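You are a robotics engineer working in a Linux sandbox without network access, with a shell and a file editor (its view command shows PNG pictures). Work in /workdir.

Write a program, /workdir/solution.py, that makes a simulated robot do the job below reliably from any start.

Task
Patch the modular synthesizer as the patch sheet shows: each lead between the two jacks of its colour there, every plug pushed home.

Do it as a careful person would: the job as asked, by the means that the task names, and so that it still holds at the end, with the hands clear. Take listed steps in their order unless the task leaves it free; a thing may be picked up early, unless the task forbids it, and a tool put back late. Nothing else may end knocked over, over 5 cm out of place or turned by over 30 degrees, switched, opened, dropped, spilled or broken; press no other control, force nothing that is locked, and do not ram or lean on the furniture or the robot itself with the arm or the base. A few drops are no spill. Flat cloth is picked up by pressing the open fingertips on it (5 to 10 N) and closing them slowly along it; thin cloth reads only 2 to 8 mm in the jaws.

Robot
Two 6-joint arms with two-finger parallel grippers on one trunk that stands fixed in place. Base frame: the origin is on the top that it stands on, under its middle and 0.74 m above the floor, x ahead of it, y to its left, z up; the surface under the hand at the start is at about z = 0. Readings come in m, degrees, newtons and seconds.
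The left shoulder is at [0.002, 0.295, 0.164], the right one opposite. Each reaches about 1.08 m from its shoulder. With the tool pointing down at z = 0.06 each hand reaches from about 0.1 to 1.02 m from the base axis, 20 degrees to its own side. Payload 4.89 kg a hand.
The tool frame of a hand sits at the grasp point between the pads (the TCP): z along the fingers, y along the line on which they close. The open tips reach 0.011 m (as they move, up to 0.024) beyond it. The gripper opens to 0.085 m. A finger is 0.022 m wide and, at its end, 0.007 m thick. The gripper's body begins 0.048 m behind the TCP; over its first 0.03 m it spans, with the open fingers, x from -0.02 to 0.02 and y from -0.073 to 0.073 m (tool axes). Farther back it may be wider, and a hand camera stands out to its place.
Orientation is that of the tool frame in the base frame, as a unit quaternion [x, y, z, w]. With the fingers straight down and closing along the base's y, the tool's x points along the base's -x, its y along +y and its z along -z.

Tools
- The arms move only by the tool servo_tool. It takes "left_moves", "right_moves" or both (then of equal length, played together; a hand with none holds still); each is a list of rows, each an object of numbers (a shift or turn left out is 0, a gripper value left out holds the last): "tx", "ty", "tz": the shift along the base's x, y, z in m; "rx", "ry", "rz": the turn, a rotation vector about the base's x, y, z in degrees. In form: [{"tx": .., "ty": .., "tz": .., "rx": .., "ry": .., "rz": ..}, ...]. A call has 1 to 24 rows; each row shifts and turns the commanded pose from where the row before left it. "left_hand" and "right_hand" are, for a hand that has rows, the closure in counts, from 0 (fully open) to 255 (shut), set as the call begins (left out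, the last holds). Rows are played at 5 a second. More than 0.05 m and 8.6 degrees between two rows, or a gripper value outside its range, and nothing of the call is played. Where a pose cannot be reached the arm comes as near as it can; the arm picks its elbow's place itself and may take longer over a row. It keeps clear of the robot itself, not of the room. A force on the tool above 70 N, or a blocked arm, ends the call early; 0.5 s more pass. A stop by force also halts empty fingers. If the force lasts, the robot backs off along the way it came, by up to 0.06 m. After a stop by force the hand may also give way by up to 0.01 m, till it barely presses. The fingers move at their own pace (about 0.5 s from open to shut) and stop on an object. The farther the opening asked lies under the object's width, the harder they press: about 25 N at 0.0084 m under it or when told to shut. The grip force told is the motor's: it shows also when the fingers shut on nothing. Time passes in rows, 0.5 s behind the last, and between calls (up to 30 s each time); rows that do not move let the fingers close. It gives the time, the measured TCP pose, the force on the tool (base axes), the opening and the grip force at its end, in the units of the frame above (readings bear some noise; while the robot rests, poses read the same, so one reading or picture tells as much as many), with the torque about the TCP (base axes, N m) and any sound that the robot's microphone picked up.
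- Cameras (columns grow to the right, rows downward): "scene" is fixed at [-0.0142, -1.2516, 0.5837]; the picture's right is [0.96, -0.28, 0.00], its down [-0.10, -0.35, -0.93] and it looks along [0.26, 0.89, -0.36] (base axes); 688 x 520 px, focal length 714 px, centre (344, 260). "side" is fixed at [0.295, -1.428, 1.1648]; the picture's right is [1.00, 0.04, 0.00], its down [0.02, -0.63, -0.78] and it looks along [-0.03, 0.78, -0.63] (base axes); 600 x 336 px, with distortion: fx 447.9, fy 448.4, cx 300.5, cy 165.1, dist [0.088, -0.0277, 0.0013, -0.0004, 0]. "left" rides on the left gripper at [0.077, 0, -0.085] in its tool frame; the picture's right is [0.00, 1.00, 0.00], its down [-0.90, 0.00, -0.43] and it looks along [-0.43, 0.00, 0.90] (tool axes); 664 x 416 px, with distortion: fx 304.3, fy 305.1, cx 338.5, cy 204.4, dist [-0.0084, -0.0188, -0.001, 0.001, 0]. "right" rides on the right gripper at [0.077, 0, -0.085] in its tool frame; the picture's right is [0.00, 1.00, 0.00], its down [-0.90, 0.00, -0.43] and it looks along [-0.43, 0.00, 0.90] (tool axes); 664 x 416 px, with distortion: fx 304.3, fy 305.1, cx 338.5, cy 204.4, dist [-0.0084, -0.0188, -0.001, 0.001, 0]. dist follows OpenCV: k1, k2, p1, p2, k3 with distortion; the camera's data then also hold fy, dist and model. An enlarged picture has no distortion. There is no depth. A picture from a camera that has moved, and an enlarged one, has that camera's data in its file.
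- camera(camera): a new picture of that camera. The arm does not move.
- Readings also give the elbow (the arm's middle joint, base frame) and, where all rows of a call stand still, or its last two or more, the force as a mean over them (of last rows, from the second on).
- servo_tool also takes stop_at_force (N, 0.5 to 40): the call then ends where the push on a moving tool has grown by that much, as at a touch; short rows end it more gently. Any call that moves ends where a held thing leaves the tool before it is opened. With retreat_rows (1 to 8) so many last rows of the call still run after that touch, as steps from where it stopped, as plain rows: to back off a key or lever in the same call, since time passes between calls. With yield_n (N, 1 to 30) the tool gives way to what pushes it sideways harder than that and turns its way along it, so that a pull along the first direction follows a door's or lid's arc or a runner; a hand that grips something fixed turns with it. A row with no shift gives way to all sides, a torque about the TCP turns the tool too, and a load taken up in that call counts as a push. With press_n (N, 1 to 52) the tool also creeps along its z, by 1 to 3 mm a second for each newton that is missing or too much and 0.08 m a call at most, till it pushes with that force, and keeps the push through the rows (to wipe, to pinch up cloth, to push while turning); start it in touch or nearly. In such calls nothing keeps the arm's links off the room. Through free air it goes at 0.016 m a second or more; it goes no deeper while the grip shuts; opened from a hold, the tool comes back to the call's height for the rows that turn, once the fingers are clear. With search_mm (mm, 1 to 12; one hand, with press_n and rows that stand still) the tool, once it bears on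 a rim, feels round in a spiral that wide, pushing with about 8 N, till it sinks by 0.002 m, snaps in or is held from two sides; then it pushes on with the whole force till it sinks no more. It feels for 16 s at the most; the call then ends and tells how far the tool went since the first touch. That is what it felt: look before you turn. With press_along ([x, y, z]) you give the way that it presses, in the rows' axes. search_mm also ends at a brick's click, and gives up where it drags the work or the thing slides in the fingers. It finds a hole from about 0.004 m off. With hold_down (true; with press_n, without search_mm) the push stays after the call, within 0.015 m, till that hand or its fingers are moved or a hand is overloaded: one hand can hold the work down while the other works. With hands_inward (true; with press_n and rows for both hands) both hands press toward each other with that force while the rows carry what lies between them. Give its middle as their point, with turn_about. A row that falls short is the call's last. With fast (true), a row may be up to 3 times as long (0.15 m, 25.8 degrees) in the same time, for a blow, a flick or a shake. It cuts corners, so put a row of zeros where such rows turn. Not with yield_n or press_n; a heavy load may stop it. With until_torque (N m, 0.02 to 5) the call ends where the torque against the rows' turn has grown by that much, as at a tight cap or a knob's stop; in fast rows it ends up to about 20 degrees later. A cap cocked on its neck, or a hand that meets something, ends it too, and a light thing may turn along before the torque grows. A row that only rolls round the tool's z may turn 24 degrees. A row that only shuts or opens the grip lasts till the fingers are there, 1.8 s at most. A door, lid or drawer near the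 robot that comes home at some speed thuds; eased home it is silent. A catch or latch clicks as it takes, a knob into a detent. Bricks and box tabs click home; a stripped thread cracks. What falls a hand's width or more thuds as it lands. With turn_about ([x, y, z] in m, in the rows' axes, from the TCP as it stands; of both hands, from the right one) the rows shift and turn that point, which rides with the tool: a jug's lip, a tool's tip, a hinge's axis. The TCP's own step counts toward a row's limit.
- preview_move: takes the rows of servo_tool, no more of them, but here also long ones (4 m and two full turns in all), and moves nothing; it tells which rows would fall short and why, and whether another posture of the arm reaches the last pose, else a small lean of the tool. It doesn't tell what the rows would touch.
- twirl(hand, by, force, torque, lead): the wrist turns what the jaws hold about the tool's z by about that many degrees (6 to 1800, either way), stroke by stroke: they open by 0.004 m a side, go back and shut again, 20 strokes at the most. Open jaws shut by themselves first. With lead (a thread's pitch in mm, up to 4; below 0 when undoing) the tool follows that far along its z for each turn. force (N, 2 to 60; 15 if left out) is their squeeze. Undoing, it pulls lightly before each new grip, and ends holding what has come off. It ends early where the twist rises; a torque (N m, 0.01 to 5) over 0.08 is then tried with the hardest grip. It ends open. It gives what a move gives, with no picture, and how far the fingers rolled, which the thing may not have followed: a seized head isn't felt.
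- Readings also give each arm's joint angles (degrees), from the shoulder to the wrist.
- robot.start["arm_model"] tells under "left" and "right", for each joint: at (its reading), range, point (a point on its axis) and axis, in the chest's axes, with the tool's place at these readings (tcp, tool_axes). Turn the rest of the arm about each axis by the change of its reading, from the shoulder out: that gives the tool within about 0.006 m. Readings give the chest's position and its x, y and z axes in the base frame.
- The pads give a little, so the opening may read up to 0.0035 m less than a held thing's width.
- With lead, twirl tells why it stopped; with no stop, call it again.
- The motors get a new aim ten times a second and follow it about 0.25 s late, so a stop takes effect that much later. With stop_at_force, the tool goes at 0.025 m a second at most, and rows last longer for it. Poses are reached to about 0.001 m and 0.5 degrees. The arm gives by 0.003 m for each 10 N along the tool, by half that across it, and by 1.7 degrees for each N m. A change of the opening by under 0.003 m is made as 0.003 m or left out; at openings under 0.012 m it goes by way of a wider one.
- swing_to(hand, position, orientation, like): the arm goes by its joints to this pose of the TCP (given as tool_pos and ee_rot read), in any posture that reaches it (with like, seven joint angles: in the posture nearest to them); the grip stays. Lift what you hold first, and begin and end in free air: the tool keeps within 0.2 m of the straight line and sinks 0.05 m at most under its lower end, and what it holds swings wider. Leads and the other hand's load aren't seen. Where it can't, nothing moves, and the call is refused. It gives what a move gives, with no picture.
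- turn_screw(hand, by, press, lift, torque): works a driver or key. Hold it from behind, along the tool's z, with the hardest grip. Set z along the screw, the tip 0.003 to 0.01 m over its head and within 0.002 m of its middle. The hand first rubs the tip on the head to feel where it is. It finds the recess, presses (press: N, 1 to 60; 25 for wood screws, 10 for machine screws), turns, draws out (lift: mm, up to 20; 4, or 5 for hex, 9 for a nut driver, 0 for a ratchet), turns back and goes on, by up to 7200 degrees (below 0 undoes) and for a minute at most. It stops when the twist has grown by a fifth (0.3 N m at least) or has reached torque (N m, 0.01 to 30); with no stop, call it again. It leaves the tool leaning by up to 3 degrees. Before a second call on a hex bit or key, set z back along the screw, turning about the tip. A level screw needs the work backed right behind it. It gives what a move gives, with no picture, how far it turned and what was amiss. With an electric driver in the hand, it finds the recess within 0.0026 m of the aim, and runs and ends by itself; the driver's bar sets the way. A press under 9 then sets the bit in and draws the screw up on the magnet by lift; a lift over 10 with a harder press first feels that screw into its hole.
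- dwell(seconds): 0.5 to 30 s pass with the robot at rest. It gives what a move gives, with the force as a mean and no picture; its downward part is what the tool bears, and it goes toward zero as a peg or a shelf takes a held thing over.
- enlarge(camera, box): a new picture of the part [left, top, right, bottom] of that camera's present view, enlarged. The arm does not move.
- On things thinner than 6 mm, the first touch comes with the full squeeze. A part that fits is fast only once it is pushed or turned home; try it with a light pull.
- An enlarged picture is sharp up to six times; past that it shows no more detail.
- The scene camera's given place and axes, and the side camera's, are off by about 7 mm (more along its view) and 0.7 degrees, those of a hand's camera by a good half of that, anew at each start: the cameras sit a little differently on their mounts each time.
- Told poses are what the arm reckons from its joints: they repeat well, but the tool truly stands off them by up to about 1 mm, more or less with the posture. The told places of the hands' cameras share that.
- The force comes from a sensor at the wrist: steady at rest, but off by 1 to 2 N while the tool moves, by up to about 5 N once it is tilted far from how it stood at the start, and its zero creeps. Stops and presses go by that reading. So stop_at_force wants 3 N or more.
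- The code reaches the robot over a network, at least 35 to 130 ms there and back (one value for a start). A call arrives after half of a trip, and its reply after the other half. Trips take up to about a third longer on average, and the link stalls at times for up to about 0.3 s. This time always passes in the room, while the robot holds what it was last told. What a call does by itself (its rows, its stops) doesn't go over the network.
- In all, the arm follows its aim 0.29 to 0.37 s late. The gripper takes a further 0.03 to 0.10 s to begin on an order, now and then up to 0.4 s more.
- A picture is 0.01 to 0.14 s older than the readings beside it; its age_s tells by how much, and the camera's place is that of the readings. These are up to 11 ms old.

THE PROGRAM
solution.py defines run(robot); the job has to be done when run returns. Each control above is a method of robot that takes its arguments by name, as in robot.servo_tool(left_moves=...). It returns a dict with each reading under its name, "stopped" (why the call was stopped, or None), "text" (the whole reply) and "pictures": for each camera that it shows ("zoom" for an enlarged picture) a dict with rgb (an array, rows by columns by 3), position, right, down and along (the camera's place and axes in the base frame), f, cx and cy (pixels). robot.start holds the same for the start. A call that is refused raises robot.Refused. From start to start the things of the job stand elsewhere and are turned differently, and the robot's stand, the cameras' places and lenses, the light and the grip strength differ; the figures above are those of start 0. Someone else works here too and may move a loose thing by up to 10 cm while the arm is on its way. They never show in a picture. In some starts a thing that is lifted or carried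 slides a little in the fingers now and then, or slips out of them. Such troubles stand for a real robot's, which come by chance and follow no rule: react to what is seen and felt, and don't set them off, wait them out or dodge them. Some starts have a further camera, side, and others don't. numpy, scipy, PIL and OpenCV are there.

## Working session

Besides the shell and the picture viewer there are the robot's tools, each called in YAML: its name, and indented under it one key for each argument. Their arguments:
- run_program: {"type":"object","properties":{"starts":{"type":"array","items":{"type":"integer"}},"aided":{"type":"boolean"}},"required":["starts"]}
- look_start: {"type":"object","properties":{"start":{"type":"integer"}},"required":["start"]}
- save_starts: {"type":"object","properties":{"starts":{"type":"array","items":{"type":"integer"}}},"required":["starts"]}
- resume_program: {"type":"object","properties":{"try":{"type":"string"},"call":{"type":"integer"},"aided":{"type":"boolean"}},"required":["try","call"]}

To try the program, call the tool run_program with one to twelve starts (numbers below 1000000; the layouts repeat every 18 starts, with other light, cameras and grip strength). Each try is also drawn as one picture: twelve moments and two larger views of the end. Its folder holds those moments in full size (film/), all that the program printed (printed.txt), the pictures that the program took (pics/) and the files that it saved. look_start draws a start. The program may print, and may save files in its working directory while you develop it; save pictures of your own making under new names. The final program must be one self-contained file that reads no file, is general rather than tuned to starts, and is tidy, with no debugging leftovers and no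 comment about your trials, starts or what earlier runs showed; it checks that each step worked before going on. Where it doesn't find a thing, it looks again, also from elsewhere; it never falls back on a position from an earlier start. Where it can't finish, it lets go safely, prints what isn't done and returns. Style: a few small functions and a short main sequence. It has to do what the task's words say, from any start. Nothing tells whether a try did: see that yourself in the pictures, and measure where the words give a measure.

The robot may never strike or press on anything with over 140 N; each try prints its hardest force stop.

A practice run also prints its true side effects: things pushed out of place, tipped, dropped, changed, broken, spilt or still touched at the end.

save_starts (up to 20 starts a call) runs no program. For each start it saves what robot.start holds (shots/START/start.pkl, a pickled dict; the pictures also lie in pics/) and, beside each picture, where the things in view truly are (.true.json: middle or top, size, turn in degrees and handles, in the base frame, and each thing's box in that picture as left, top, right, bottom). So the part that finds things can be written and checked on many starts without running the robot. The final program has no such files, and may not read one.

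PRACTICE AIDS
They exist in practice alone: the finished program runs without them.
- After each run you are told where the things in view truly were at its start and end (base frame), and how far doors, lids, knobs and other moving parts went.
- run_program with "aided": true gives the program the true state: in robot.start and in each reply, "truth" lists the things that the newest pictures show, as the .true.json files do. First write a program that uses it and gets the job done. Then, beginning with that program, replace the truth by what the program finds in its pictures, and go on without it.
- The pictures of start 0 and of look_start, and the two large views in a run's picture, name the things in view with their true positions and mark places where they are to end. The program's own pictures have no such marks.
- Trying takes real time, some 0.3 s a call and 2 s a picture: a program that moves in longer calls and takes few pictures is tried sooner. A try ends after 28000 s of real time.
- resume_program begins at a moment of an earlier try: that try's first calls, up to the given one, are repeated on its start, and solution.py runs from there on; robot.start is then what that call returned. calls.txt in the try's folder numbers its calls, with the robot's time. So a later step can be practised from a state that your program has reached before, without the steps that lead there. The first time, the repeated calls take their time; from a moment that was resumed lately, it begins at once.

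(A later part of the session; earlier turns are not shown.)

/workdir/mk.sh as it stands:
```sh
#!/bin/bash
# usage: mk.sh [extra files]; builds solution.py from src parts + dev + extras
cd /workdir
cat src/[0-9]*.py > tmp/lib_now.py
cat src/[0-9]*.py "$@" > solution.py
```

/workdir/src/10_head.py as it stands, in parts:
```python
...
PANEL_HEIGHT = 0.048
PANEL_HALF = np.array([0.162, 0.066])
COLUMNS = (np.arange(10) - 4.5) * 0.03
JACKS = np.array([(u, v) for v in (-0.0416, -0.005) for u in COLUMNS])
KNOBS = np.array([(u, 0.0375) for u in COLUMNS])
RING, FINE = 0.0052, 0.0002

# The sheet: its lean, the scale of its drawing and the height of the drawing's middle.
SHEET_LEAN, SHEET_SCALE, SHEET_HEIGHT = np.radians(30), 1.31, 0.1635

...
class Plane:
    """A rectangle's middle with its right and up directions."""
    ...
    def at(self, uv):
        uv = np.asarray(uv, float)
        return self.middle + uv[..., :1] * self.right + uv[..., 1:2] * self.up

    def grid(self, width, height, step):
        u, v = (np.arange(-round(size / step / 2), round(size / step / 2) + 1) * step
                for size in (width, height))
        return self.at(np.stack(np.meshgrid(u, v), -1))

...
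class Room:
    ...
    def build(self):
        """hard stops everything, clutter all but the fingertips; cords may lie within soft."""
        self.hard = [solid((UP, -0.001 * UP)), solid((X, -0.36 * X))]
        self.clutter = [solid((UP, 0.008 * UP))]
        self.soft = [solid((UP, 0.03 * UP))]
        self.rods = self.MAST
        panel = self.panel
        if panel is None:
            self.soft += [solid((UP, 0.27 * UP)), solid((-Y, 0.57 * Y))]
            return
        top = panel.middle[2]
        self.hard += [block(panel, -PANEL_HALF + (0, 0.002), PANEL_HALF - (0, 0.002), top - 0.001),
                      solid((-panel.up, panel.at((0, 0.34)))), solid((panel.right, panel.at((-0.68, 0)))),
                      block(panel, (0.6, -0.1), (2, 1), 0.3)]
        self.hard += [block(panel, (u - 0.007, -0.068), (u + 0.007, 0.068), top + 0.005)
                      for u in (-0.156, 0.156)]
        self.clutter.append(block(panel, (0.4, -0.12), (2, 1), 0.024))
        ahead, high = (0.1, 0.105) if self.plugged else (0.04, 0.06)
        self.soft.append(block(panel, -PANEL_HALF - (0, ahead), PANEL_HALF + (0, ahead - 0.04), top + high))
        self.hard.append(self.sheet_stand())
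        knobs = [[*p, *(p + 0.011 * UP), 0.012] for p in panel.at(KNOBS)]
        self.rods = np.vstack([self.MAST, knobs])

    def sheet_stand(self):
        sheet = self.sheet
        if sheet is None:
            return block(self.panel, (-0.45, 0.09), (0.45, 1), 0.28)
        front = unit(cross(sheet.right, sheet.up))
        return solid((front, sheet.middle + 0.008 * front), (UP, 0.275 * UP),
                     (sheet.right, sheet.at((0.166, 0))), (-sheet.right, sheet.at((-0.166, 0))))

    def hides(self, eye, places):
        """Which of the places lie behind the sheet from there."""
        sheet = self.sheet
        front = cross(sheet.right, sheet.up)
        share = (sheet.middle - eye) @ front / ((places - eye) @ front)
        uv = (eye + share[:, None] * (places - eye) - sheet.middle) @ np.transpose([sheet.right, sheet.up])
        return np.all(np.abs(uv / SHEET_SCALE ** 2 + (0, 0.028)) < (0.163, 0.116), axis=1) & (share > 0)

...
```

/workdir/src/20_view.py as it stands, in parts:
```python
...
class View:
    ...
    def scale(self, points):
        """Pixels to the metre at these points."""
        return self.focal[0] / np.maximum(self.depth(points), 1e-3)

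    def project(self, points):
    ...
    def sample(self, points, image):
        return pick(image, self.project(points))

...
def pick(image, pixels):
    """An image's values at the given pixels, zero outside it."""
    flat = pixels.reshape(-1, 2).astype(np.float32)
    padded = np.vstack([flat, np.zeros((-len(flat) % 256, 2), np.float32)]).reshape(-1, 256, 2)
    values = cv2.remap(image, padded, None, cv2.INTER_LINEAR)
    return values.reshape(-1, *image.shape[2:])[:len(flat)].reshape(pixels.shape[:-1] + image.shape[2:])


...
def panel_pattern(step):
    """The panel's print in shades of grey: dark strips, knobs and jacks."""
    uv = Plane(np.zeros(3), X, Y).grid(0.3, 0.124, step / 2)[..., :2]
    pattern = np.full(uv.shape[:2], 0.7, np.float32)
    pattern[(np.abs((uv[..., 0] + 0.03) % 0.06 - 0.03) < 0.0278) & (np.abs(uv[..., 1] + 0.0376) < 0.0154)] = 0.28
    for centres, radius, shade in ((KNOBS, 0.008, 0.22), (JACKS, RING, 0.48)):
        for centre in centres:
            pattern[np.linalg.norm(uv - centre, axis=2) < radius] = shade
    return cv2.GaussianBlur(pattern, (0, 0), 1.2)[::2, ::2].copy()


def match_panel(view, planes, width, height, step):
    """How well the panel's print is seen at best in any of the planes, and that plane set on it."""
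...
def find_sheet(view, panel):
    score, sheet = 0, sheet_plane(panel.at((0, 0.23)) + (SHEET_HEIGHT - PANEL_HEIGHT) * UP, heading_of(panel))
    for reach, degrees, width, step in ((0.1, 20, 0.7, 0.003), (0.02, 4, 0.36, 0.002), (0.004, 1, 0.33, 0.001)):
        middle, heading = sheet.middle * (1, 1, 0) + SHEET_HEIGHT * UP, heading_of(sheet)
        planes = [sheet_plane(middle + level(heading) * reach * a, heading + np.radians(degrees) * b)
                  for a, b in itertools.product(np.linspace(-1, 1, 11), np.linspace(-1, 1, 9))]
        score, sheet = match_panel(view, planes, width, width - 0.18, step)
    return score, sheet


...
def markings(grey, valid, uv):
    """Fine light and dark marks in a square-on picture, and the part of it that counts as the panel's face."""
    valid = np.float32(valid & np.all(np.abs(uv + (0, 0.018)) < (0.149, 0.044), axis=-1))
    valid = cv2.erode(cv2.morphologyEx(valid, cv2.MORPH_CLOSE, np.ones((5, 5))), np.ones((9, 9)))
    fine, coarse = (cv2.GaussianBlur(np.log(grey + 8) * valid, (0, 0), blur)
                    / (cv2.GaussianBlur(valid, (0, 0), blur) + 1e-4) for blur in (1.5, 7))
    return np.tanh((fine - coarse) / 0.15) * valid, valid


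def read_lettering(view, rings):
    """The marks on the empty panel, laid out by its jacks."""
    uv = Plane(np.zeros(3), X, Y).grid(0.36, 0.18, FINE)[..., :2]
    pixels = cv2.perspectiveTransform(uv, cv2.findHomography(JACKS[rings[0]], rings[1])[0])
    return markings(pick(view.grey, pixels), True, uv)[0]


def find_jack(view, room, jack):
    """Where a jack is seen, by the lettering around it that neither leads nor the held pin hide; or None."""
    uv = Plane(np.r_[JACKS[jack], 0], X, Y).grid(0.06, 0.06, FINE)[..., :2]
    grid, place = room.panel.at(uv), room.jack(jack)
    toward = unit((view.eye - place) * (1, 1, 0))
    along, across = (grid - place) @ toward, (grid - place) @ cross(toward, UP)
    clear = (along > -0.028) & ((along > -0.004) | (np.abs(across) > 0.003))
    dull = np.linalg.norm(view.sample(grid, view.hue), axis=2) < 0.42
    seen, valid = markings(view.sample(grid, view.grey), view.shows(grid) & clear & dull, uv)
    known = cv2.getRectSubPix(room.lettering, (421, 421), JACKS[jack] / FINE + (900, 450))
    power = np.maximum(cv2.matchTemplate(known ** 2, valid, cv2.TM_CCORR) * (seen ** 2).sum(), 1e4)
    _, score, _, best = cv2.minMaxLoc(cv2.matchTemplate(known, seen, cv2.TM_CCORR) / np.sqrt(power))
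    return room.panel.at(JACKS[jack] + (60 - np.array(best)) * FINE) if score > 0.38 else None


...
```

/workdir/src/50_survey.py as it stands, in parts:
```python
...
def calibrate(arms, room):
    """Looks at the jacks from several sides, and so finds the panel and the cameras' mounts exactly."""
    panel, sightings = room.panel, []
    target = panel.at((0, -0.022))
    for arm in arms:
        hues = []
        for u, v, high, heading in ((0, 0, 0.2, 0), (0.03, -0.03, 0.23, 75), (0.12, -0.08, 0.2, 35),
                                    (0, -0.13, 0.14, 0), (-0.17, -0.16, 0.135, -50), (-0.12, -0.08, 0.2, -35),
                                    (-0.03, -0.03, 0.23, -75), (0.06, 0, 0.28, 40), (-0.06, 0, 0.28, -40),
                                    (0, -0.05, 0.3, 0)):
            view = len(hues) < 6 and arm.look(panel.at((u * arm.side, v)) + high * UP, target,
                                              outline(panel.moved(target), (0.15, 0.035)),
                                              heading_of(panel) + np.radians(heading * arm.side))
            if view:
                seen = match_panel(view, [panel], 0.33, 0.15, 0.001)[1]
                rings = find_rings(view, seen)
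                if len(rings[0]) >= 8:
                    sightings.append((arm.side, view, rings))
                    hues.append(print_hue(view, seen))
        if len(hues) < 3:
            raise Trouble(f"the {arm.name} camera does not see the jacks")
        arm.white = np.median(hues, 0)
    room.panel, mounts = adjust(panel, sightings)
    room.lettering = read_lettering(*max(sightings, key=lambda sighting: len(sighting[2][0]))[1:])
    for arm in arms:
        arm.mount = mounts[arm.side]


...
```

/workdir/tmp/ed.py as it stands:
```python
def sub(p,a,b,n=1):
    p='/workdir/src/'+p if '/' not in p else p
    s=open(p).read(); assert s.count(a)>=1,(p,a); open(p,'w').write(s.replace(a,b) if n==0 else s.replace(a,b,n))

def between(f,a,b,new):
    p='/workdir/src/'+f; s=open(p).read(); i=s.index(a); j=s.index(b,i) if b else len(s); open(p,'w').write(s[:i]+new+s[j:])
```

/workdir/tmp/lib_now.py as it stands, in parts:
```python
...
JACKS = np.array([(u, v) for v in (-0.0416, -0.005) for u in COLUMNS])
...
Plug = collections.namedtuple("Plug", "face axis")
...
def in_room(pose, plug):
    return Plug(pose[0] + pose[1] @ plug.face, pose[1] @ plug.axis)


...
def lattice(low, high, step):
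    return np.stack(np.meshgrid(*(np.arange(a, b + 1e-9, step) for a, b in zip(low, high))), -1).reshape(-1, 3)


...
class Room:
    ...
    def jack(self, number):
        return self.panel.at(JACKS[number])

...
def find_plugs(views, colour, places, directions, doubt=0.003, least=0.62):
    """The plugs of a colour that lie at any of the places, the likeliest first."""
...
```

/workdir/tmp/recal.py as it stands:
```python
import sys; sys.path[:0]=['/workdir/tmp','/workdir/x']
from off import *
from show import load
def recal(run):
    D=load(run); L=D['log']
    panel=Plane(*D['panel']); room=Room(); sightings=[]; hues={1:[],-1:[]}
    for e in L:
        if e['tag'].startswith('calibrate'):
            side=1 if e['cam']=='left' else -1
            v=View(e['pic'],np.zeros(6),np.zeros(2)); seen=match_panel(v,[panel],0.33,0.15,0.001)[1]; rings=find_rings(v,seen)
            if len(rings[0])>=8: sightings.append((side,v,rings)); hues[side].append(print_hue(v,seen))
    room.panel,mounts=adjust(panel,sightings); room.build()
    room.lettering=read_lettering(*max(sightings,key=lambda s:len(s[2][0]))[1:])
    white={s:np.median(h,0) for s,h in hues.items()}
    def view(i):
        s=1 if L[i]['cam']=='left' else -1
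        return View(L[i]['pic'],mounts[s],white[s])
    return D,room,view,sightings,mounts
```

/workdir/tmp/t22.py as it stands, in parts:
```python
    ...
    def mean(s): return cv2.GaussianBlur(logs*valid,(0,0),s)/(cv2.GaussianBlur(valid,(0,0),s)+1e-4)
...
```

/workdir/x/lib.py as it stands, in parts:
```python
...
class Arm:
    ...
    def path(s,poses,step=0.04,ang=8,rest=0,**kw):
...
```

View /workdir/tmp/a.png

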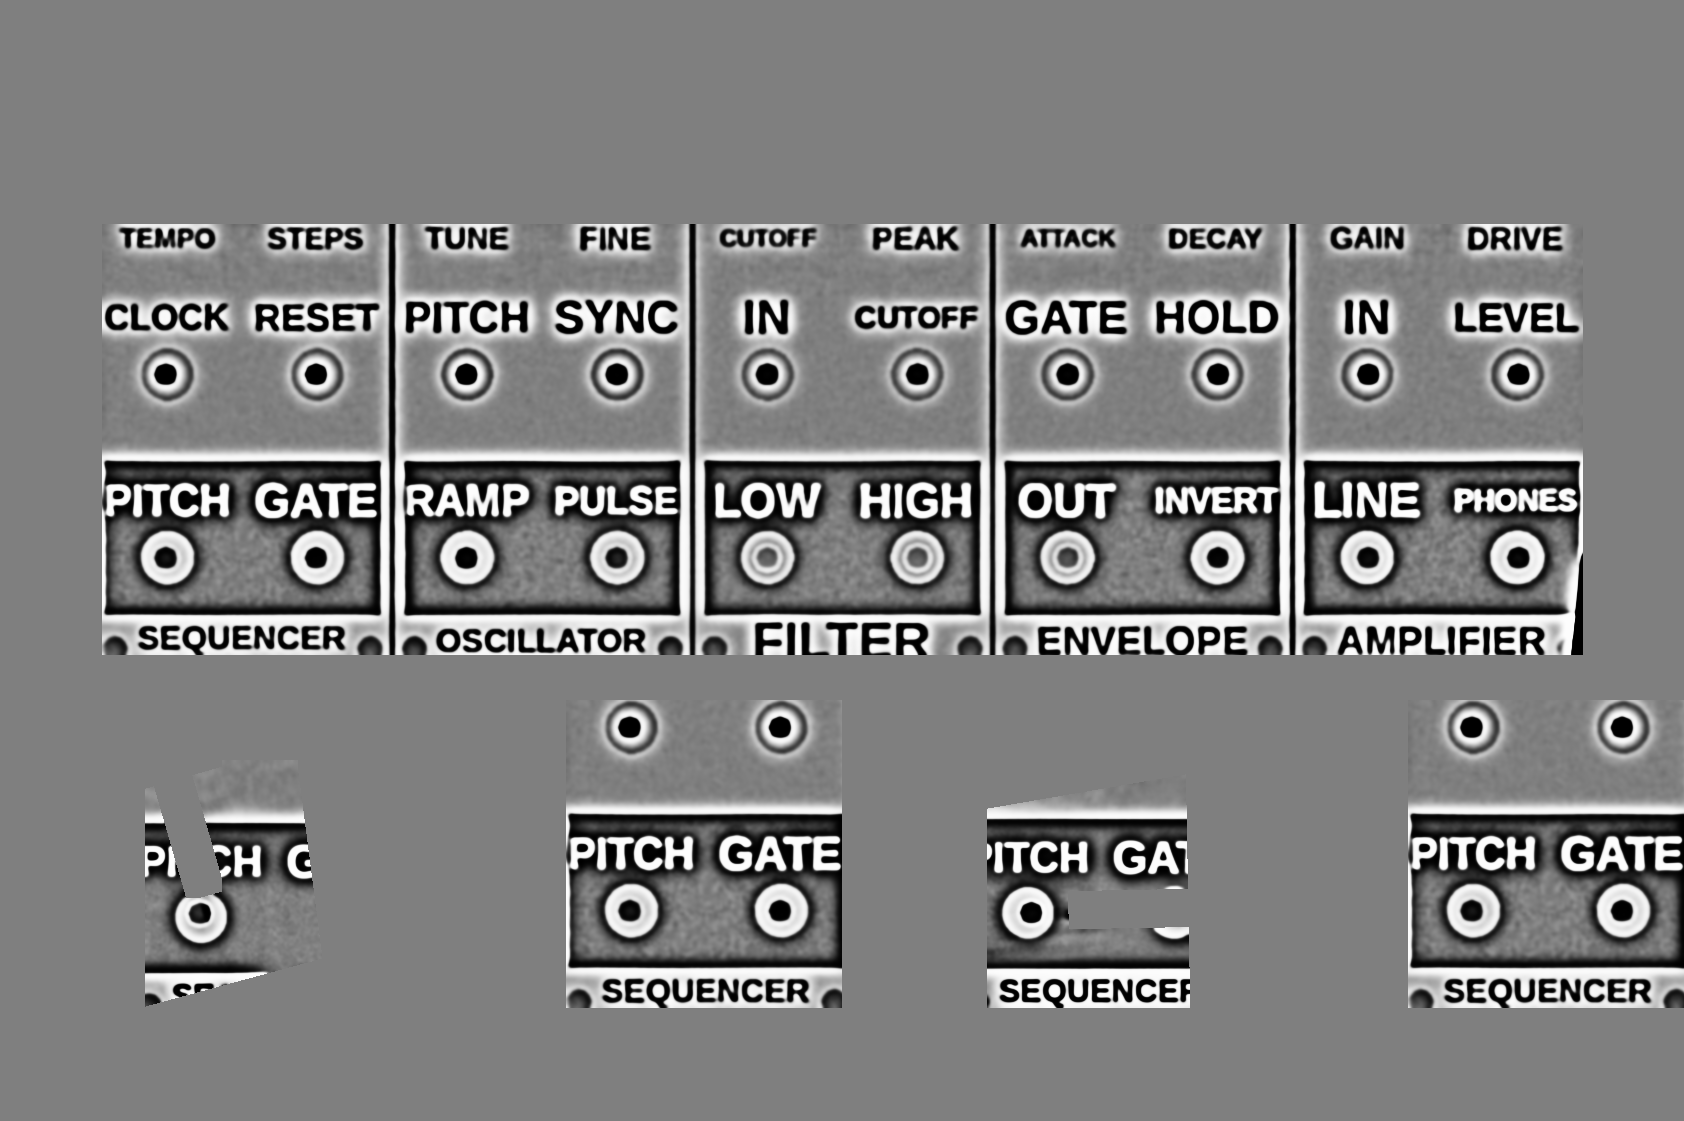

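```bash
cd /workdir && python - <<'E'
import sys; sys.path.insert(0,'tmp')
from ed import *
h='src/10_head.py'
sub(h,'PANEL_HALF = np.array([0.162, 0.066])','PANEL_HALF = np.array([0.1645, 0.067])')
sub(h,'COLUMNS = (np.arange(10) - 4.5) * 0.03\n','MODULE = 0.06096\nCOLUMNS = (np.arange(10) - 4.5) * MODULE / 2\n')
sub(h,'(-0.0416, -0.005)','(-0.0423, -0.0051)')
sub(h,'(u, 0.0375)','(u, 0.0381)')
sub(h,'RING, FINE = 0.0052, 0.0002','RING, FINE = 0.0053, 0.0002')
sub(h,'np.radians(30), 1.31, 0.1635','np.radians(30), 1.29, 0.1635')
sub(h,'''(u - 0.007, -0.068), (u + 0.007, 0.068), top + 0.005)
                      for u in (-0.156, 0.156)]''','''(u - 0.007, -0.069), (u + 0.007, 0.069), top + 0.005)
                      for u in (-0.1585, 0.1585)]''')
sub(h,'(sheet.right, sheet.at((0.166, 0))), (-sheet.right, sheet.at((-0.166, 0))))','(sheet.right, sheet.at((0.169, 0))), (-sheet.right, sheet.at((-0.169, 0))))')
sub(h,'< (0.163, 0.116)','< (0.166, 0.118)')
v='src/20_view.py'
sub(v,'.grid(0.3, 0.124, step / 2)','.grid(0.304, 0.126, step / 2)')
sub(v,'''    pattern[(np.abs((uv[..., 0] + 0.03) % 0.06 - 0.03) < 0.0278) & (np.abs(uv[..., 1] + 0.0376) < 0.0154)] = 0.28
''','''    in_module = (uv[..., 0] + MODULE / 2) % MODULE - MODULE / 2
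    pattern[(np.abs(in_module) < 0.0282) & (np.abs(uv[..., 1] + 0.0382) < 0.0156)] = 0.28
''')
sub(v,'< (0.149, 0.044)','< (0.151, 0.045)')
between(v,'def read_lettering','def find_jack','''def read_lettering(views, panel):
    """The marks on the empty panel, as most of the views show them."""
    uv = Plane(np.zeros(3), X, Y).grid(0.36, 0.18, FINE)[..., :2]
    coarse = panel.grid(0.36, 0.18, 10 * FINE)
    spread = (np.arange(size) / 10 for size in uv.shape[1::-1])
    spread = np.stack(np.meshgrid(*spread), -1)
    return np.median([markings(pick(view.grey, pick(np.float32(view.project(coarse)), spread)), True, uv)[0]
                      for view in views], 0)


''')
sub('src/50_survey.py','read_lettering(*max(sightings, key=lambda sighting: len(sighting[2][0]))[1:])','read_lettering([view for _, view, _ in sightings], room.panel)')
sub('tmp/recal.py','read_lettering(*max(sightings,key=lambda s:len(s[2][0]))[1:])','read_lettering([s[1] for s in sightings],room.panel)')
E
grep -n "0\.3[0-9]*, 0\.1[0-9]*\|0\.165" src/*.py | grep -n "match_panel\|outline\|grid"
```

```text
2:src/20_view.py:79:    uv = Plane(np.zeros(3), X, Y).grid(0.304, 0.126, step / 2)[..., :2]
3:src/20_view.py:112:    return match_panel(view, planes, 0.32, 0.14, 0.001) if score > 0.4 else (score, None)
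4:src/20_view.py:182:    uv = Plane(np.zeros(3), X, Y).grid(0.36, 0.18, FINE)[..., :2]
6:src/50_survey.py:56:                seen = match_panel(view, [panel], 0.33, 0.15, 0.001)[1]
7:src/50_survey.py:79:        view = arm.view(outline(room.sheet, (0.165, 0.08)))
8:src/50_survey.py:80:        patch = read_sheet(view, match_panel(view, [room.sheet], 0.33, 0.15, 0.001)[1])
9:src/60_work.py:449:            score, seen = match_panel(view, [room.panel], 0.315, 0.14, 0.001)Traceback (most recent call last):
  File "<stdin>", line 22, in <module>
  File "/workdir/tmp/ed.py", line 6, in between
    p='/workdir/src/'+f; s=open(p).read(); i=s.index(a); j=s.index(b,i) if b else len(s); open(p,'w').write(s[:i]+new+s[j:])
                           ~~~~^^^
FileNotFoundError: [Errno 2] No such file or directory: '/workdir/src/src/20_view.py'
```

```bash
cd /workdir && cat tmp/ed.py && python - <<'E'
import sys; sys.path.insert(0,'tmp')
from ed import *
between('20_view.py','def read_lettering','def find_jack','''def read_lettering(views, panel):
    """The marks on the empty panel, as most of the views show them."""
    uv = Plane(np.zeros(3), X, Y).grid(0.36, 0.18, FINE)[..., :2]
    return np.median([markings(view.sample(panel.at(uv), view.grey), True, uv)[0] for view in views], 0)


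''')
sub('src/50_survey.py','read_lettering(*max(sightings, key=lambda sighting: len(sighting[2][0]))[1:])','read_lettering([view for _, view, _ in sightings], room.panel)')
sub('src/60_work.py','[room.panel], 0.315, 0.14, 0.001','[room.panel], 0.32, 0.142, 0.001')
sub('src/20_view.py','match_panel(view, planes, 0.32, 0.14, 0.001)','match_panel(view, planes, 0.324, 0.144, 0.001)')
sub('src/20_view.py','(0.004, 1, 0.33, 0.001)','(0.004, 1, 0.334, 0.001)')
sub('src/50_survey.py','(0.165, 0.08)','(0.168, 0.08)')
E
sed -i 's/read_lettering(\*max(sightings,key=lambda s:len(s\[2\]\[0\]))\[1:\])/read_lettering([s[1] for s in sightings],room.panel)/' tmp/recal.py
./mk.sh; cat > tmp/t35.py <<'E'
from recal import *
import time
for run in sys.argv[1:]:
    t=time.time(); D,room,view,S,m=recal(run); L=D['log']
    res=[np.linalg.norm((v.project(room.panel.at(JACKS[r[0]]))-r[1])/v.scale(room.panel.at(JACKS[r[0]]))[:,None],axis=1).mean()*1000 for s,v,r in S]
    print(run,[len(s[2][0]) for s in S],np.round(res,2),room.panel.middle,np.round(m[1]*1000,1),np.round(m[-1]*1000,1),round(time.time()-t))
    offs=[];slides=[]
    for i,e in enumerate(L):
        if e['tag'].startswith('take_aim'):
            tool=e['tool']; face=in_room(tool,Plug(*e['held'])).face; jack=np.linalg.norm(room.panel.at(JACKS)-face,axis=1).argmin()
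            s=find_jack(view(i),room,jack); offs.append(f"{jack}:"+('MISS' if s is None else str(np.round((s-room.jack(jack))[:2]*1000,1))))
    print('  ',*offs)
    errs=[]
    for f in D['finds']:
        if f['caller']=='hanging_plug' and f['plugs'] and f['high'][0]-f['low'][0]<0.05 and len(errs)<6:
            places=lattice(f['low'],f['high'],0.003); r=find_plugs([view(i) for i in f['views']],f['colour'],places,f['directions'])
            tr=[t['centre'] for t in L[f['views'][-1]]['truth'] if t['name']==f['colour']+' plug']
            if r and tr: errs.append(np.round(min((np.array(t)-(r[0].face-0.011*r[0].axis) for t in tr),key=length)*1000,1))
    print('  ',*errs)
cv2.imwrite('/workdir/tmp/a.png',np.uint8(127+127*room.lettering[100:650])[::-1])
E
cd tmp; python t35.py 026_start13 026_start2 026_start16
```

```text
def sub(p,a,b,n=1):
    p='/workdir/src/'+p if '/' not in p else p
    s=open(p).read(); assert s.count(a)>=1,(p,a); open(p,'w').write(s.replace(a,b) if n==0 else s.replace(a,b,n))

def between(f,a,b,new):
    p='/workdir/src/'+f; s=open(p).read(); i=s.index(a); j=s.index(b,i) if b else len(s); open(p,'w').write(s[:i]+new+s[j:])
026_start13 [18, 12, 17, 20, 17, 13, 20, 15, 18, 18, 17, 13] [0.36 0.84 0.66 0.18 0.44 1.08 0.41 1.31 0.53 0.2  0.79 0.64] [0.3683 0.     0.0481] [-2.3  0.4  5.6 -3.1  4.2  2.7] [-3.  -1.9  3.  -7.7  2.3 -4. ] 5
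   0:[0.6 0.4] 0:[-0.2  1.2] 0:[-0.2  0.4] 0:[0.6 0.4] 0:[-0.2  0.6] 0:[0.4 0.4] 0:[0.6 0.4] 0:[-0.4  0.8] 0:[0.6 0.4] 0:[0.6 0.2] 0:[-0.4  0.8] 0:[0.4 0.4] 2:[0.2 0.2] 14:[-0.6 -1.2] 1:[0.4 0.2] 16:[-1.  -0.8] 7:[-0.8 -0.8] 15:[-0.2  0.4] 4:[-0.4  0.4] 18:[-1. -1.] 6:[-0.4  0.2] 19:[-1.2 -0.8] 0:[0.2 0.4] 0:[-0.2  0.4] 0:[-0.2  1.2] 0:[-0.4  0.6] 0:[-0.4  0.6] 0:[-0.4  1.2] 0:[-0.2  1. ] 0:[-0.2  0.6] 0:[-0.4  0.8] 0:[-0.4  0.8] 0:[0.2 0.4] 0:[-0.2  0.6] 0:[0.2 0.2] 0:[-0.4  0.8] 0:[-0.4  1. ]
   [0.4 1.5 0.2] [ 0.5 -0.9 -0.2] [ 1.2 -1.2 -0.2] [ 0.9 -0.5 -0.1] [ 0.3 -1.1 -0.2] [-0.1 -0.9  0. ]
026_start2 [20, 12, 17, 20, 17, 12, 20, 13, 18, 20, 19, 18] [0.66 1.16 0.89 0.4  0.44 1.39 0.63 1.53 0.9  0.56 1.14 1.01] [0.3182 0.0502 0.0481] [-0.4  5.7  1.4  0.7 -2.8  1.2] [-0.2 -2.2  0.2  0.9  4.  -6. ] 5
   0:[0.2 0.2] 12:[-0.8 -1.6] 1:[-0.   0.4] 16:[-1.  -1.6] 2:[0.6 0.4] 14:[-0.6 -1.2] 7:[-1.  -1.6] 15:[0.6 0.6] 4:[0.2 0.4] 18:[-1.  -1.8] 6:[0.6 0.4] 19:[-1.  -1.4] 0:[-0.8  1. ] 12:[-0.8 -1.8]
   [1.  1.6 0.3] [ 1.2 -1.8  0. ] [0.4 1.7 0.6] [ 0.6 -1.6 -0.4] [ 0.9 -1.4  0.2] [ 0.1 -1.   0.7]
026_start16 [20, 13, 17, 20, 17, 13, 18, 13, 17, 18, 17, 13] [0.52 0.89 0.85 0.22 0.65 1.34 0.3  0.93 0.44 0.56 0.56 0.88] [ 0.3682 -0.0001  0.0482] [ 0.4  2.1 -2.6 -1.7  4.3  0.2] [-1.6 -1.3 -6.4  2.  -1.9  4.7] 4
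   0:[-0.2 -0.4] 12:[1.  1.4] 2:[ 0.4 -0.2] 14:[1.2 1. ] 1:[ 0.  -0.4] 16:[1.  0.8] 7:[0.8 1. ] 15:[-0.4 -0.6] 4:[-0.4 -0.2] 18:[0.8 0.4] 6:[-0.4 -0.4] 19:[1.  0.8]
   [-0.6 -0.7  0.4] [-0.5  1.5 -1. ] [-0.4  0.3 -0.9] [-0.5 -0.1 -0.6] [-0.5  0.8 -1. ] [-0.9 -1.1  0.1]
```

View /workdir/tmp/a.png

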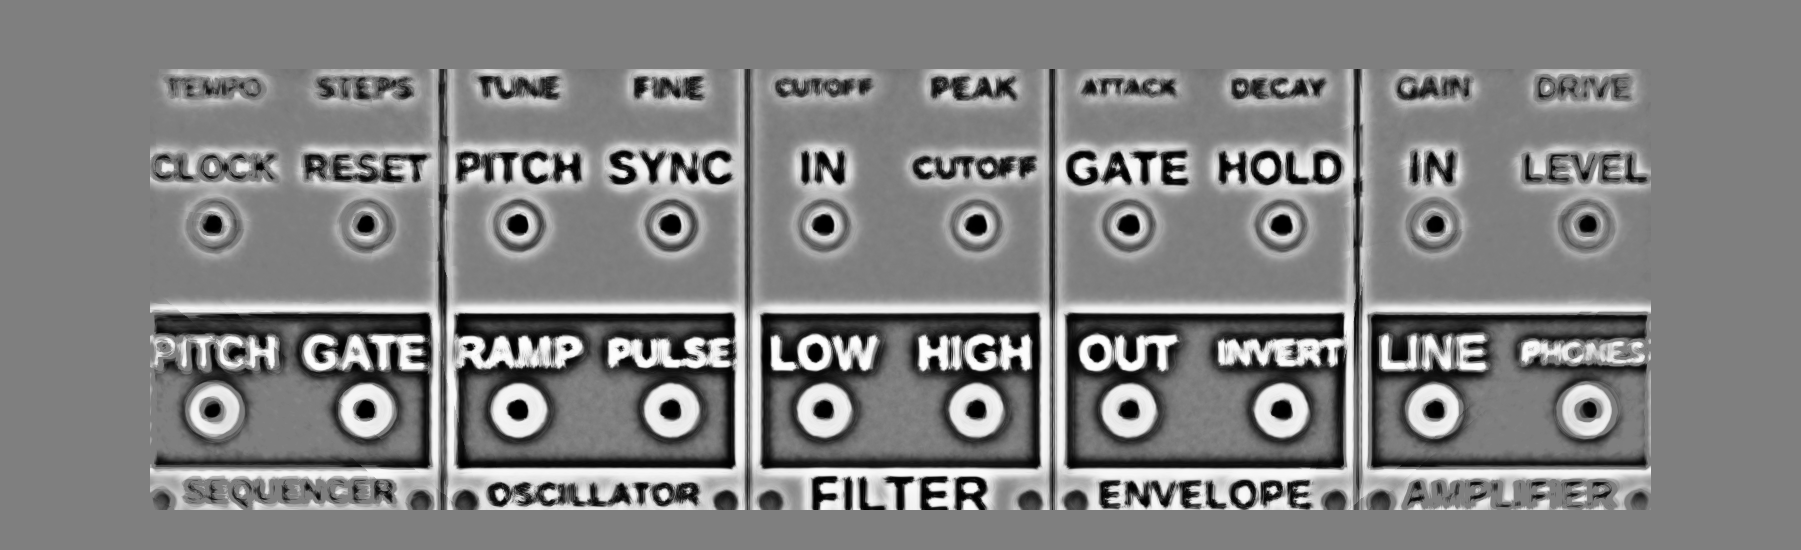

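```bash
cd /workdir && python - <<'E'
import sys; sys.path.insert(0,'tmp')
from ed import *
between('20_view.py','def read_lettering','def find_jack','''def read_lettering(sightings):
    """The marks on the empty panel, laid out by its jacks, as most of the fullest sightings show them."""
    uv, marks = Plane(np.zeros(3), X, Y).grid(0.36, 0.18, FINE)[..., :2], []
    for _, view, (numbers, pixels) in sorted(sightings, key=lambda sighting: -len(sighting[2][0]))[:5]:
        layout = cv2.perspectiveTransform(uv, cv2.findHomography(JACKS[numbers], pixels)[0])
        marks.append(markings(pick(view.grey, layout), True, uv)[0])
    return np.median(marks, 0)


''')
sub('src/50_survey.py','read_lettering([view for _, view, _ in sightings], room.panel)','read_lettering(sightings)')
E
sed -i 's/read_lettering(\[s\[1\] for s in sightings\],room.panel)/read_lettering(sightings)/' tmp/recal.py
./mk.sh; cat > tmp/t36.py <<'E'
from recal import *
import glob
ims=[]
for run in sorted(glob.glob('/workdir/runs/026_*')):
    D,room,view,S,m=recal(run); L=D['log']
    sc=[]; mm=cv2.minMaxLoc
    def spy(a):
        r=mm(a); sc.append(r[1]); return r
    cv2.minMaxLoc=spy
    for i,e in enumerate(L):
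        if e['tag'].startswith('take_aim'):
            tool=e['tool']; face=in_room(tool,Plug(*e['held'])).face; jack=np.linalg.norm(room.panel.at(JACKS)-face,axis=1).argmin()
            s=find_jack(view(i),room,jack)
    cv2.minMaxLoc=mm
    print(run[-12:],sorted([len(s[2][0]) for s in S])[-5:],np.round(min(sc),2),np.round(np.median(sc),2),np.round(m[1]*1000,1),np.round(m[-1]*1000,1))
    ims.append(cv2.resize(np.uint8(127+127*room.lettering[130:590,130:1670])[::-1],None,fx=0.5,fy=0.5,interpolation=cv2.INTER_AREA))
cv2.imwrite('/workdir/tmp/a.png',np.vstack([np.hstack(ims[i:i+2]) for i in range(0,12,2)]))
E
cd tmp; python t36.py
```

```text
s/026_start0 [19, 19, 20, 20, 20] 0.8 0.88 [ 0.3 -0.6 -1.7  6.4 -2.2 -2.4] [ 4.6 -2.8  1.2 -0.  -3.9 -3.4]
s/026_start1 [18, 20, 20, 20, 20] 0.82 0.89 [-0.3  1.7  4.1  5.5 -4.9 -1.7] [-0.5 -0.3 -3.7 -4.9  8.7  3.6]
/026_start10 [16, 16, 17, 17, 17] 0.86 0.91 [-0.4  1.1  8.8 -1.3  3.9  2.3] [ 3.4  0.4  8.2 -1.2 -1.8 -5.3]
/026_start11 [17, 20, 20, 20, 20] 0.85 0.93 [-0.3 -1.4 -0.7 -1.7 -1.5  0.8] [-1.6  3.8  2.6  0.3 -0.6  1.7]
/026_start13 [18, 18, 18, 20, 20] 0.83 0.92 [-2.3  0.4  5.6 -3.1  4.2  2.7] [-3.  -1.9  3.  -7.7  2.3 -4. ]
/026_start14 [19, 20, 20, 20, 20] 0.79 0.9 [-1.  -1.   3.9  3.9  0.7 -1.8] [-1.9  0.3  1.2 -0.7 -0.8  6. ]
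/026_start15 [17, 20, 20, 20, 20] 0.84 0.92 [ 0.2  2.   5.6 -2.8  3.1  6.6] [-0.8  1.   2.5  5.8 -2.9 -2. ]
/026_start16 [17, 18, 18, 20, 20] 0.85 0.92 [ 0.4  2.1 -2.6 -1.7  4.3  0.2] [-1.6 -1.3 -6.4  2.  -1.9  4.7]
/026_start17 [17, 17, 19, 20, 20] 0.81 0.88 [ -2.1   1.8   1.2  -2.7  -4.8 -12.4] [ 0.4 -5.3  6.4 -4.   6.2  4.4]
s/026_start2 [19, 20, 20, 20, 20] 0.81 0.87 [-0.4  5.7  1.4  0.7 -2.8  1.2] [-0.2 -2.2  0.2  0.9  4.  -6. ]
s/026_start5 [15, 17, 18, 20, 20] 0.67 0.82 [-4.4 -7.  -6.3 -0.9  1.  -7.6] [ -3.9  -0.3 -11.8  -7.1  -3.3  -7.2]
s/026_start9 [16, 16, 17, 18, 20] 0.8 0.87 [ 2.4  0.6 11.7 -4.8 -5.3 -6.5] [ 2.1 -3.4 -7.7  3.4 -1.1 -0.7]
```

View /workdir/tmp/a.png

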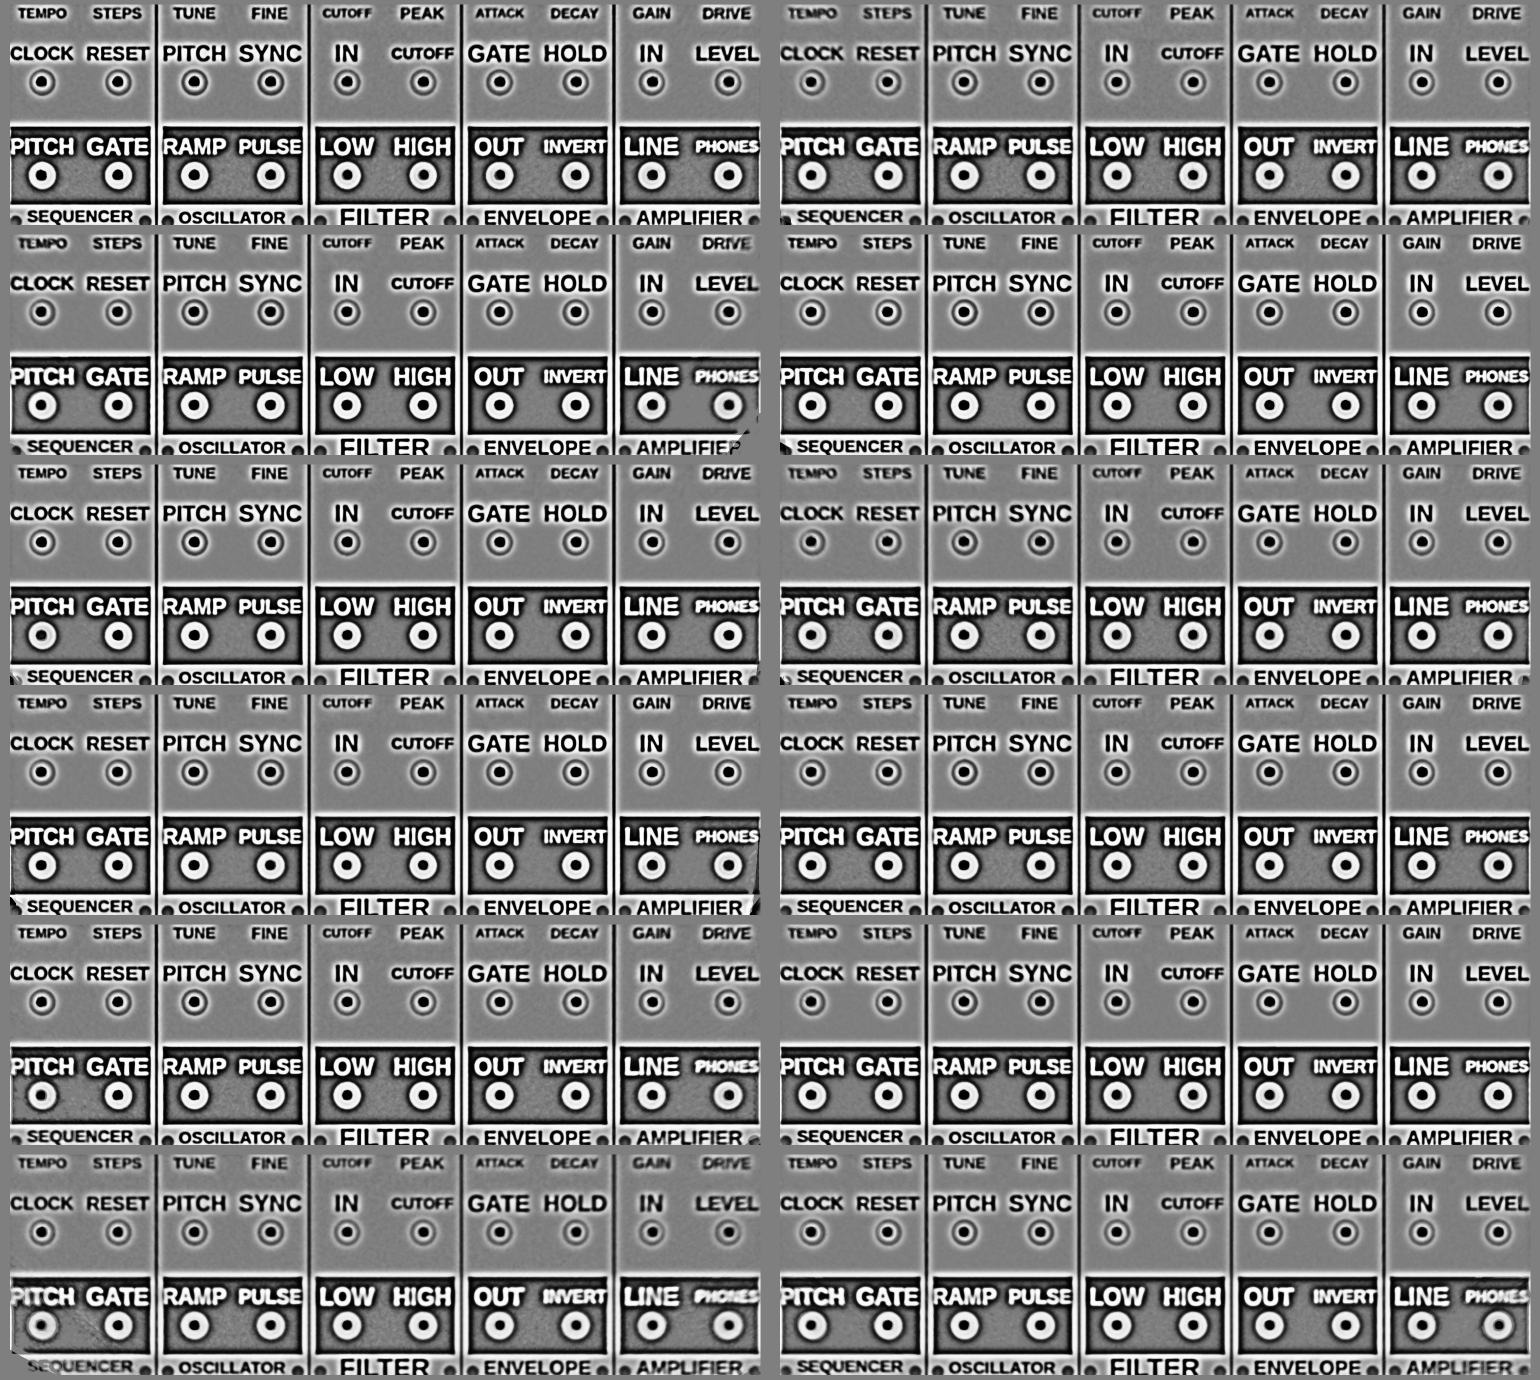

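```bash
cd /workdir && for r in 1 2; do python x/dig.py "026_start$r"; done; grep -A14 "take_aim 4 180" runs/026_start1/trace.txt | cut -c1-170;  grep -A14 "take_aim 2 180" runs/026_start2/trace.txt | cut -c1-170; grep -h "bear push_home" runs/026_*/trace.txt | sed 's/.*F \[//; s/\].*//' | awk '{print int($3/2)*2}' | sort -n | uniq -c | tr '\n' ';'
```

```text
026_start1 |pick+ rR50 rL95 F(leave/push_home/plug_in p36) EV(leave/push_home/plug_in  (left hand): the force on the tool passed its lim p36) T( now the measured one) p36) feel105!p40 feel75!p42 feel105!p44 T(id not go into jack 12 p44) T( jack 0 was not caught p46) EX({(0)} set()p54) |pick+ bL50 bR95 [2] [14] |pick- yL50 yR95!p90 yR50 [1] [16] |pick+ pL50 pR95 [7] [15] |pick- gL50 gR95 [4]! [18] push_again |pick+ oR50 oL95 [6] [19] |pick- rR50 rL95!p201 rL50 [0] [12] 

026_start2 |pick+ rR50 rL95 F(leave/push_home/plug_in p36) EV(leave/push_home/plug_in ['heard: pop, thud'] p36) [0] [12]! EX({(0), (12)} {(0)}p42) |pick- rR50 rL120!p64 T(ug was not caught well p72) rL120!p78 T(ug was not caught well p86) rL120!p92 T(ug was not caught well p100) rL120!p106 T(ug was not caught well p114) lay_down |pick- yL50 yR95 [1] [16] |pick+ bL50 bR95 [2]! [14] push_again |pick- pL50 pR95 [7] [15] |pick+ gL50 gR95 [4] [18] |pick+ oR50 oL95 [6] [19] |pick- rL50 rR95 [0] [12] 

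[670 t1354.3 p151] take_aim 4 180 [-2.4 -0.  -2.2]
[673 t1358.7 p151] sink 0.8
[676 t1364.5 p151] sink 7.8
[676 t1364.5 p151] feel_in left 180 ok
[677 t1367.3 p151]  bear push_home [  0.    0.  -12.2] strain [-0.4 -0.1 -9.6] F [ 1.6 -7.3 24.8] w 0.0109
[683 t1378.9 p151]  bear push_shoulder [ -0.2   0.1 -13.2] strain [  0.4  -0.2 -12.5] F [ 1.4 -3.3 30.4] w 0.0059
[684 t1380.3 p151]  bear push_shoulder [2. 0. 0.] strain [  0.9  -0.6 -11.9] F [-1.8 -3.9 29.5] w 0.0059
[685 t1381.8 p151]  bear push_shoulder [2. 0. 0.] strain [  1.5  -0.6 -12.1] F [-4.2 -4.3 31.2] w 0.0059
[686 t1383.3 p151]  bear push_shoulder [-4. -0.  0.] strain [ -0.8  -0.8 -12.2] F [ 1.1 -4.4 30.8] w 0.0059
[687 t1384.8 p151]  bear push_shoulder [-2. -0.  0.] strain [ -1.6  -0.9 -12.2] F [ 3.4 -4.7 30.7] w 0.0059
[688 t1386.2 p151]  bear push_shoulder [-2. -0.  0.] strain [ -2.8  -0.7 -12. ] F [ 7.4 -4.9 31. ] w 0.0059
[689 t1387.8 p151]  bear push_shoulder [4.  1.5 0. ] strain [  0.2   0.2 -12.1] F [-0.8 -6.6 31. ] w 0.0059
[690 t1389.4 p151]  bear push_shoulder [ 0.1 -3.   0. ] strain [  0.2  -1.2 -12.1] F [-0.2 -1.5 29.3] w 0.0059
[691 t1392.2 p151] push_shoulder MISS
[697 t1407.4 p151] push_home 4 MISS z {4: 64} unseen [7, 15]
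[617 t1232.3 p160] take_aim 2 180 [ 2.4 -1.   0.6]
[620 t1237.5 p160] sink 8.1
[620 t1237.5 p160] feel_in left 180 ok
[621 t1239.9 p160]  bear push_home [  0.    0.  -11.9] strain [ 0.4 -0.8 -4.9] F [-2.1 -0.3 19.2] w 0.0107
[627 t1250.7 p160]  bear push_shoulder [ -0.4  -0.3 -12.2] strain [ -0.1  -1.2 -10.4] F [ 0.4 -2.2 24.5] w 0.0067
[628 t1251.9 p160]  bear push_shoulder [2. 0. 0.] strain [  0.8  -1.2 -10. ] F [-2.6 -2.5 24.9] w 0.0067
[629 t1253.2 p160]  bear push_shoulder [2. 0. 0.] strain [ 1.9 -0.9 -9.7] F [-5.7 -1.5 23.9] w 0.0067
[630 t1254.6 p160]  bear push_shoulder [-4. -0.  0.] strain [-0.7 -1.2 -9.4] F [ 1.  -2.5 23.3] w 0.0067
[631 t1256.0 p160]  bear push_shoulder [-2. -0.  0.] strain [-1.3 -1.1 -9.5] F [ 3.7 -1.6 23.1] w 0.0072
[632 t1257.3 p160]  bear push_shoulder [-2. -0.  0.] strain [-2.5 -0.7 -8.9] F [ 7.2 -2.  24.2] w 0.0072
[633 t1258.7 p160]  bear push_shoulder [4.  1.5 0. ] strain [ 0.4  0.3 -8.7] F [-0.7 -4.9 23.5] w 0.0072
[634 t1260.2 p160]  bear push_shoulder [ 0. -3.  0.] strain [ 0.3 -2.2 -8.9] F [-0.1  1.6 21.7] w 0.0072
[635 t1262.4 p160] push_shoulder MISS
[641 t1275.5 p160] push_home 2 MISS z {2: 64} unseen []
[641 t1275.5 p160] plug_in
      5 10;      8 12;     30 14;     23 16;     24 18;     21 20;     18 22;     11 24;      1 26;      3 28;      1 30;
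```

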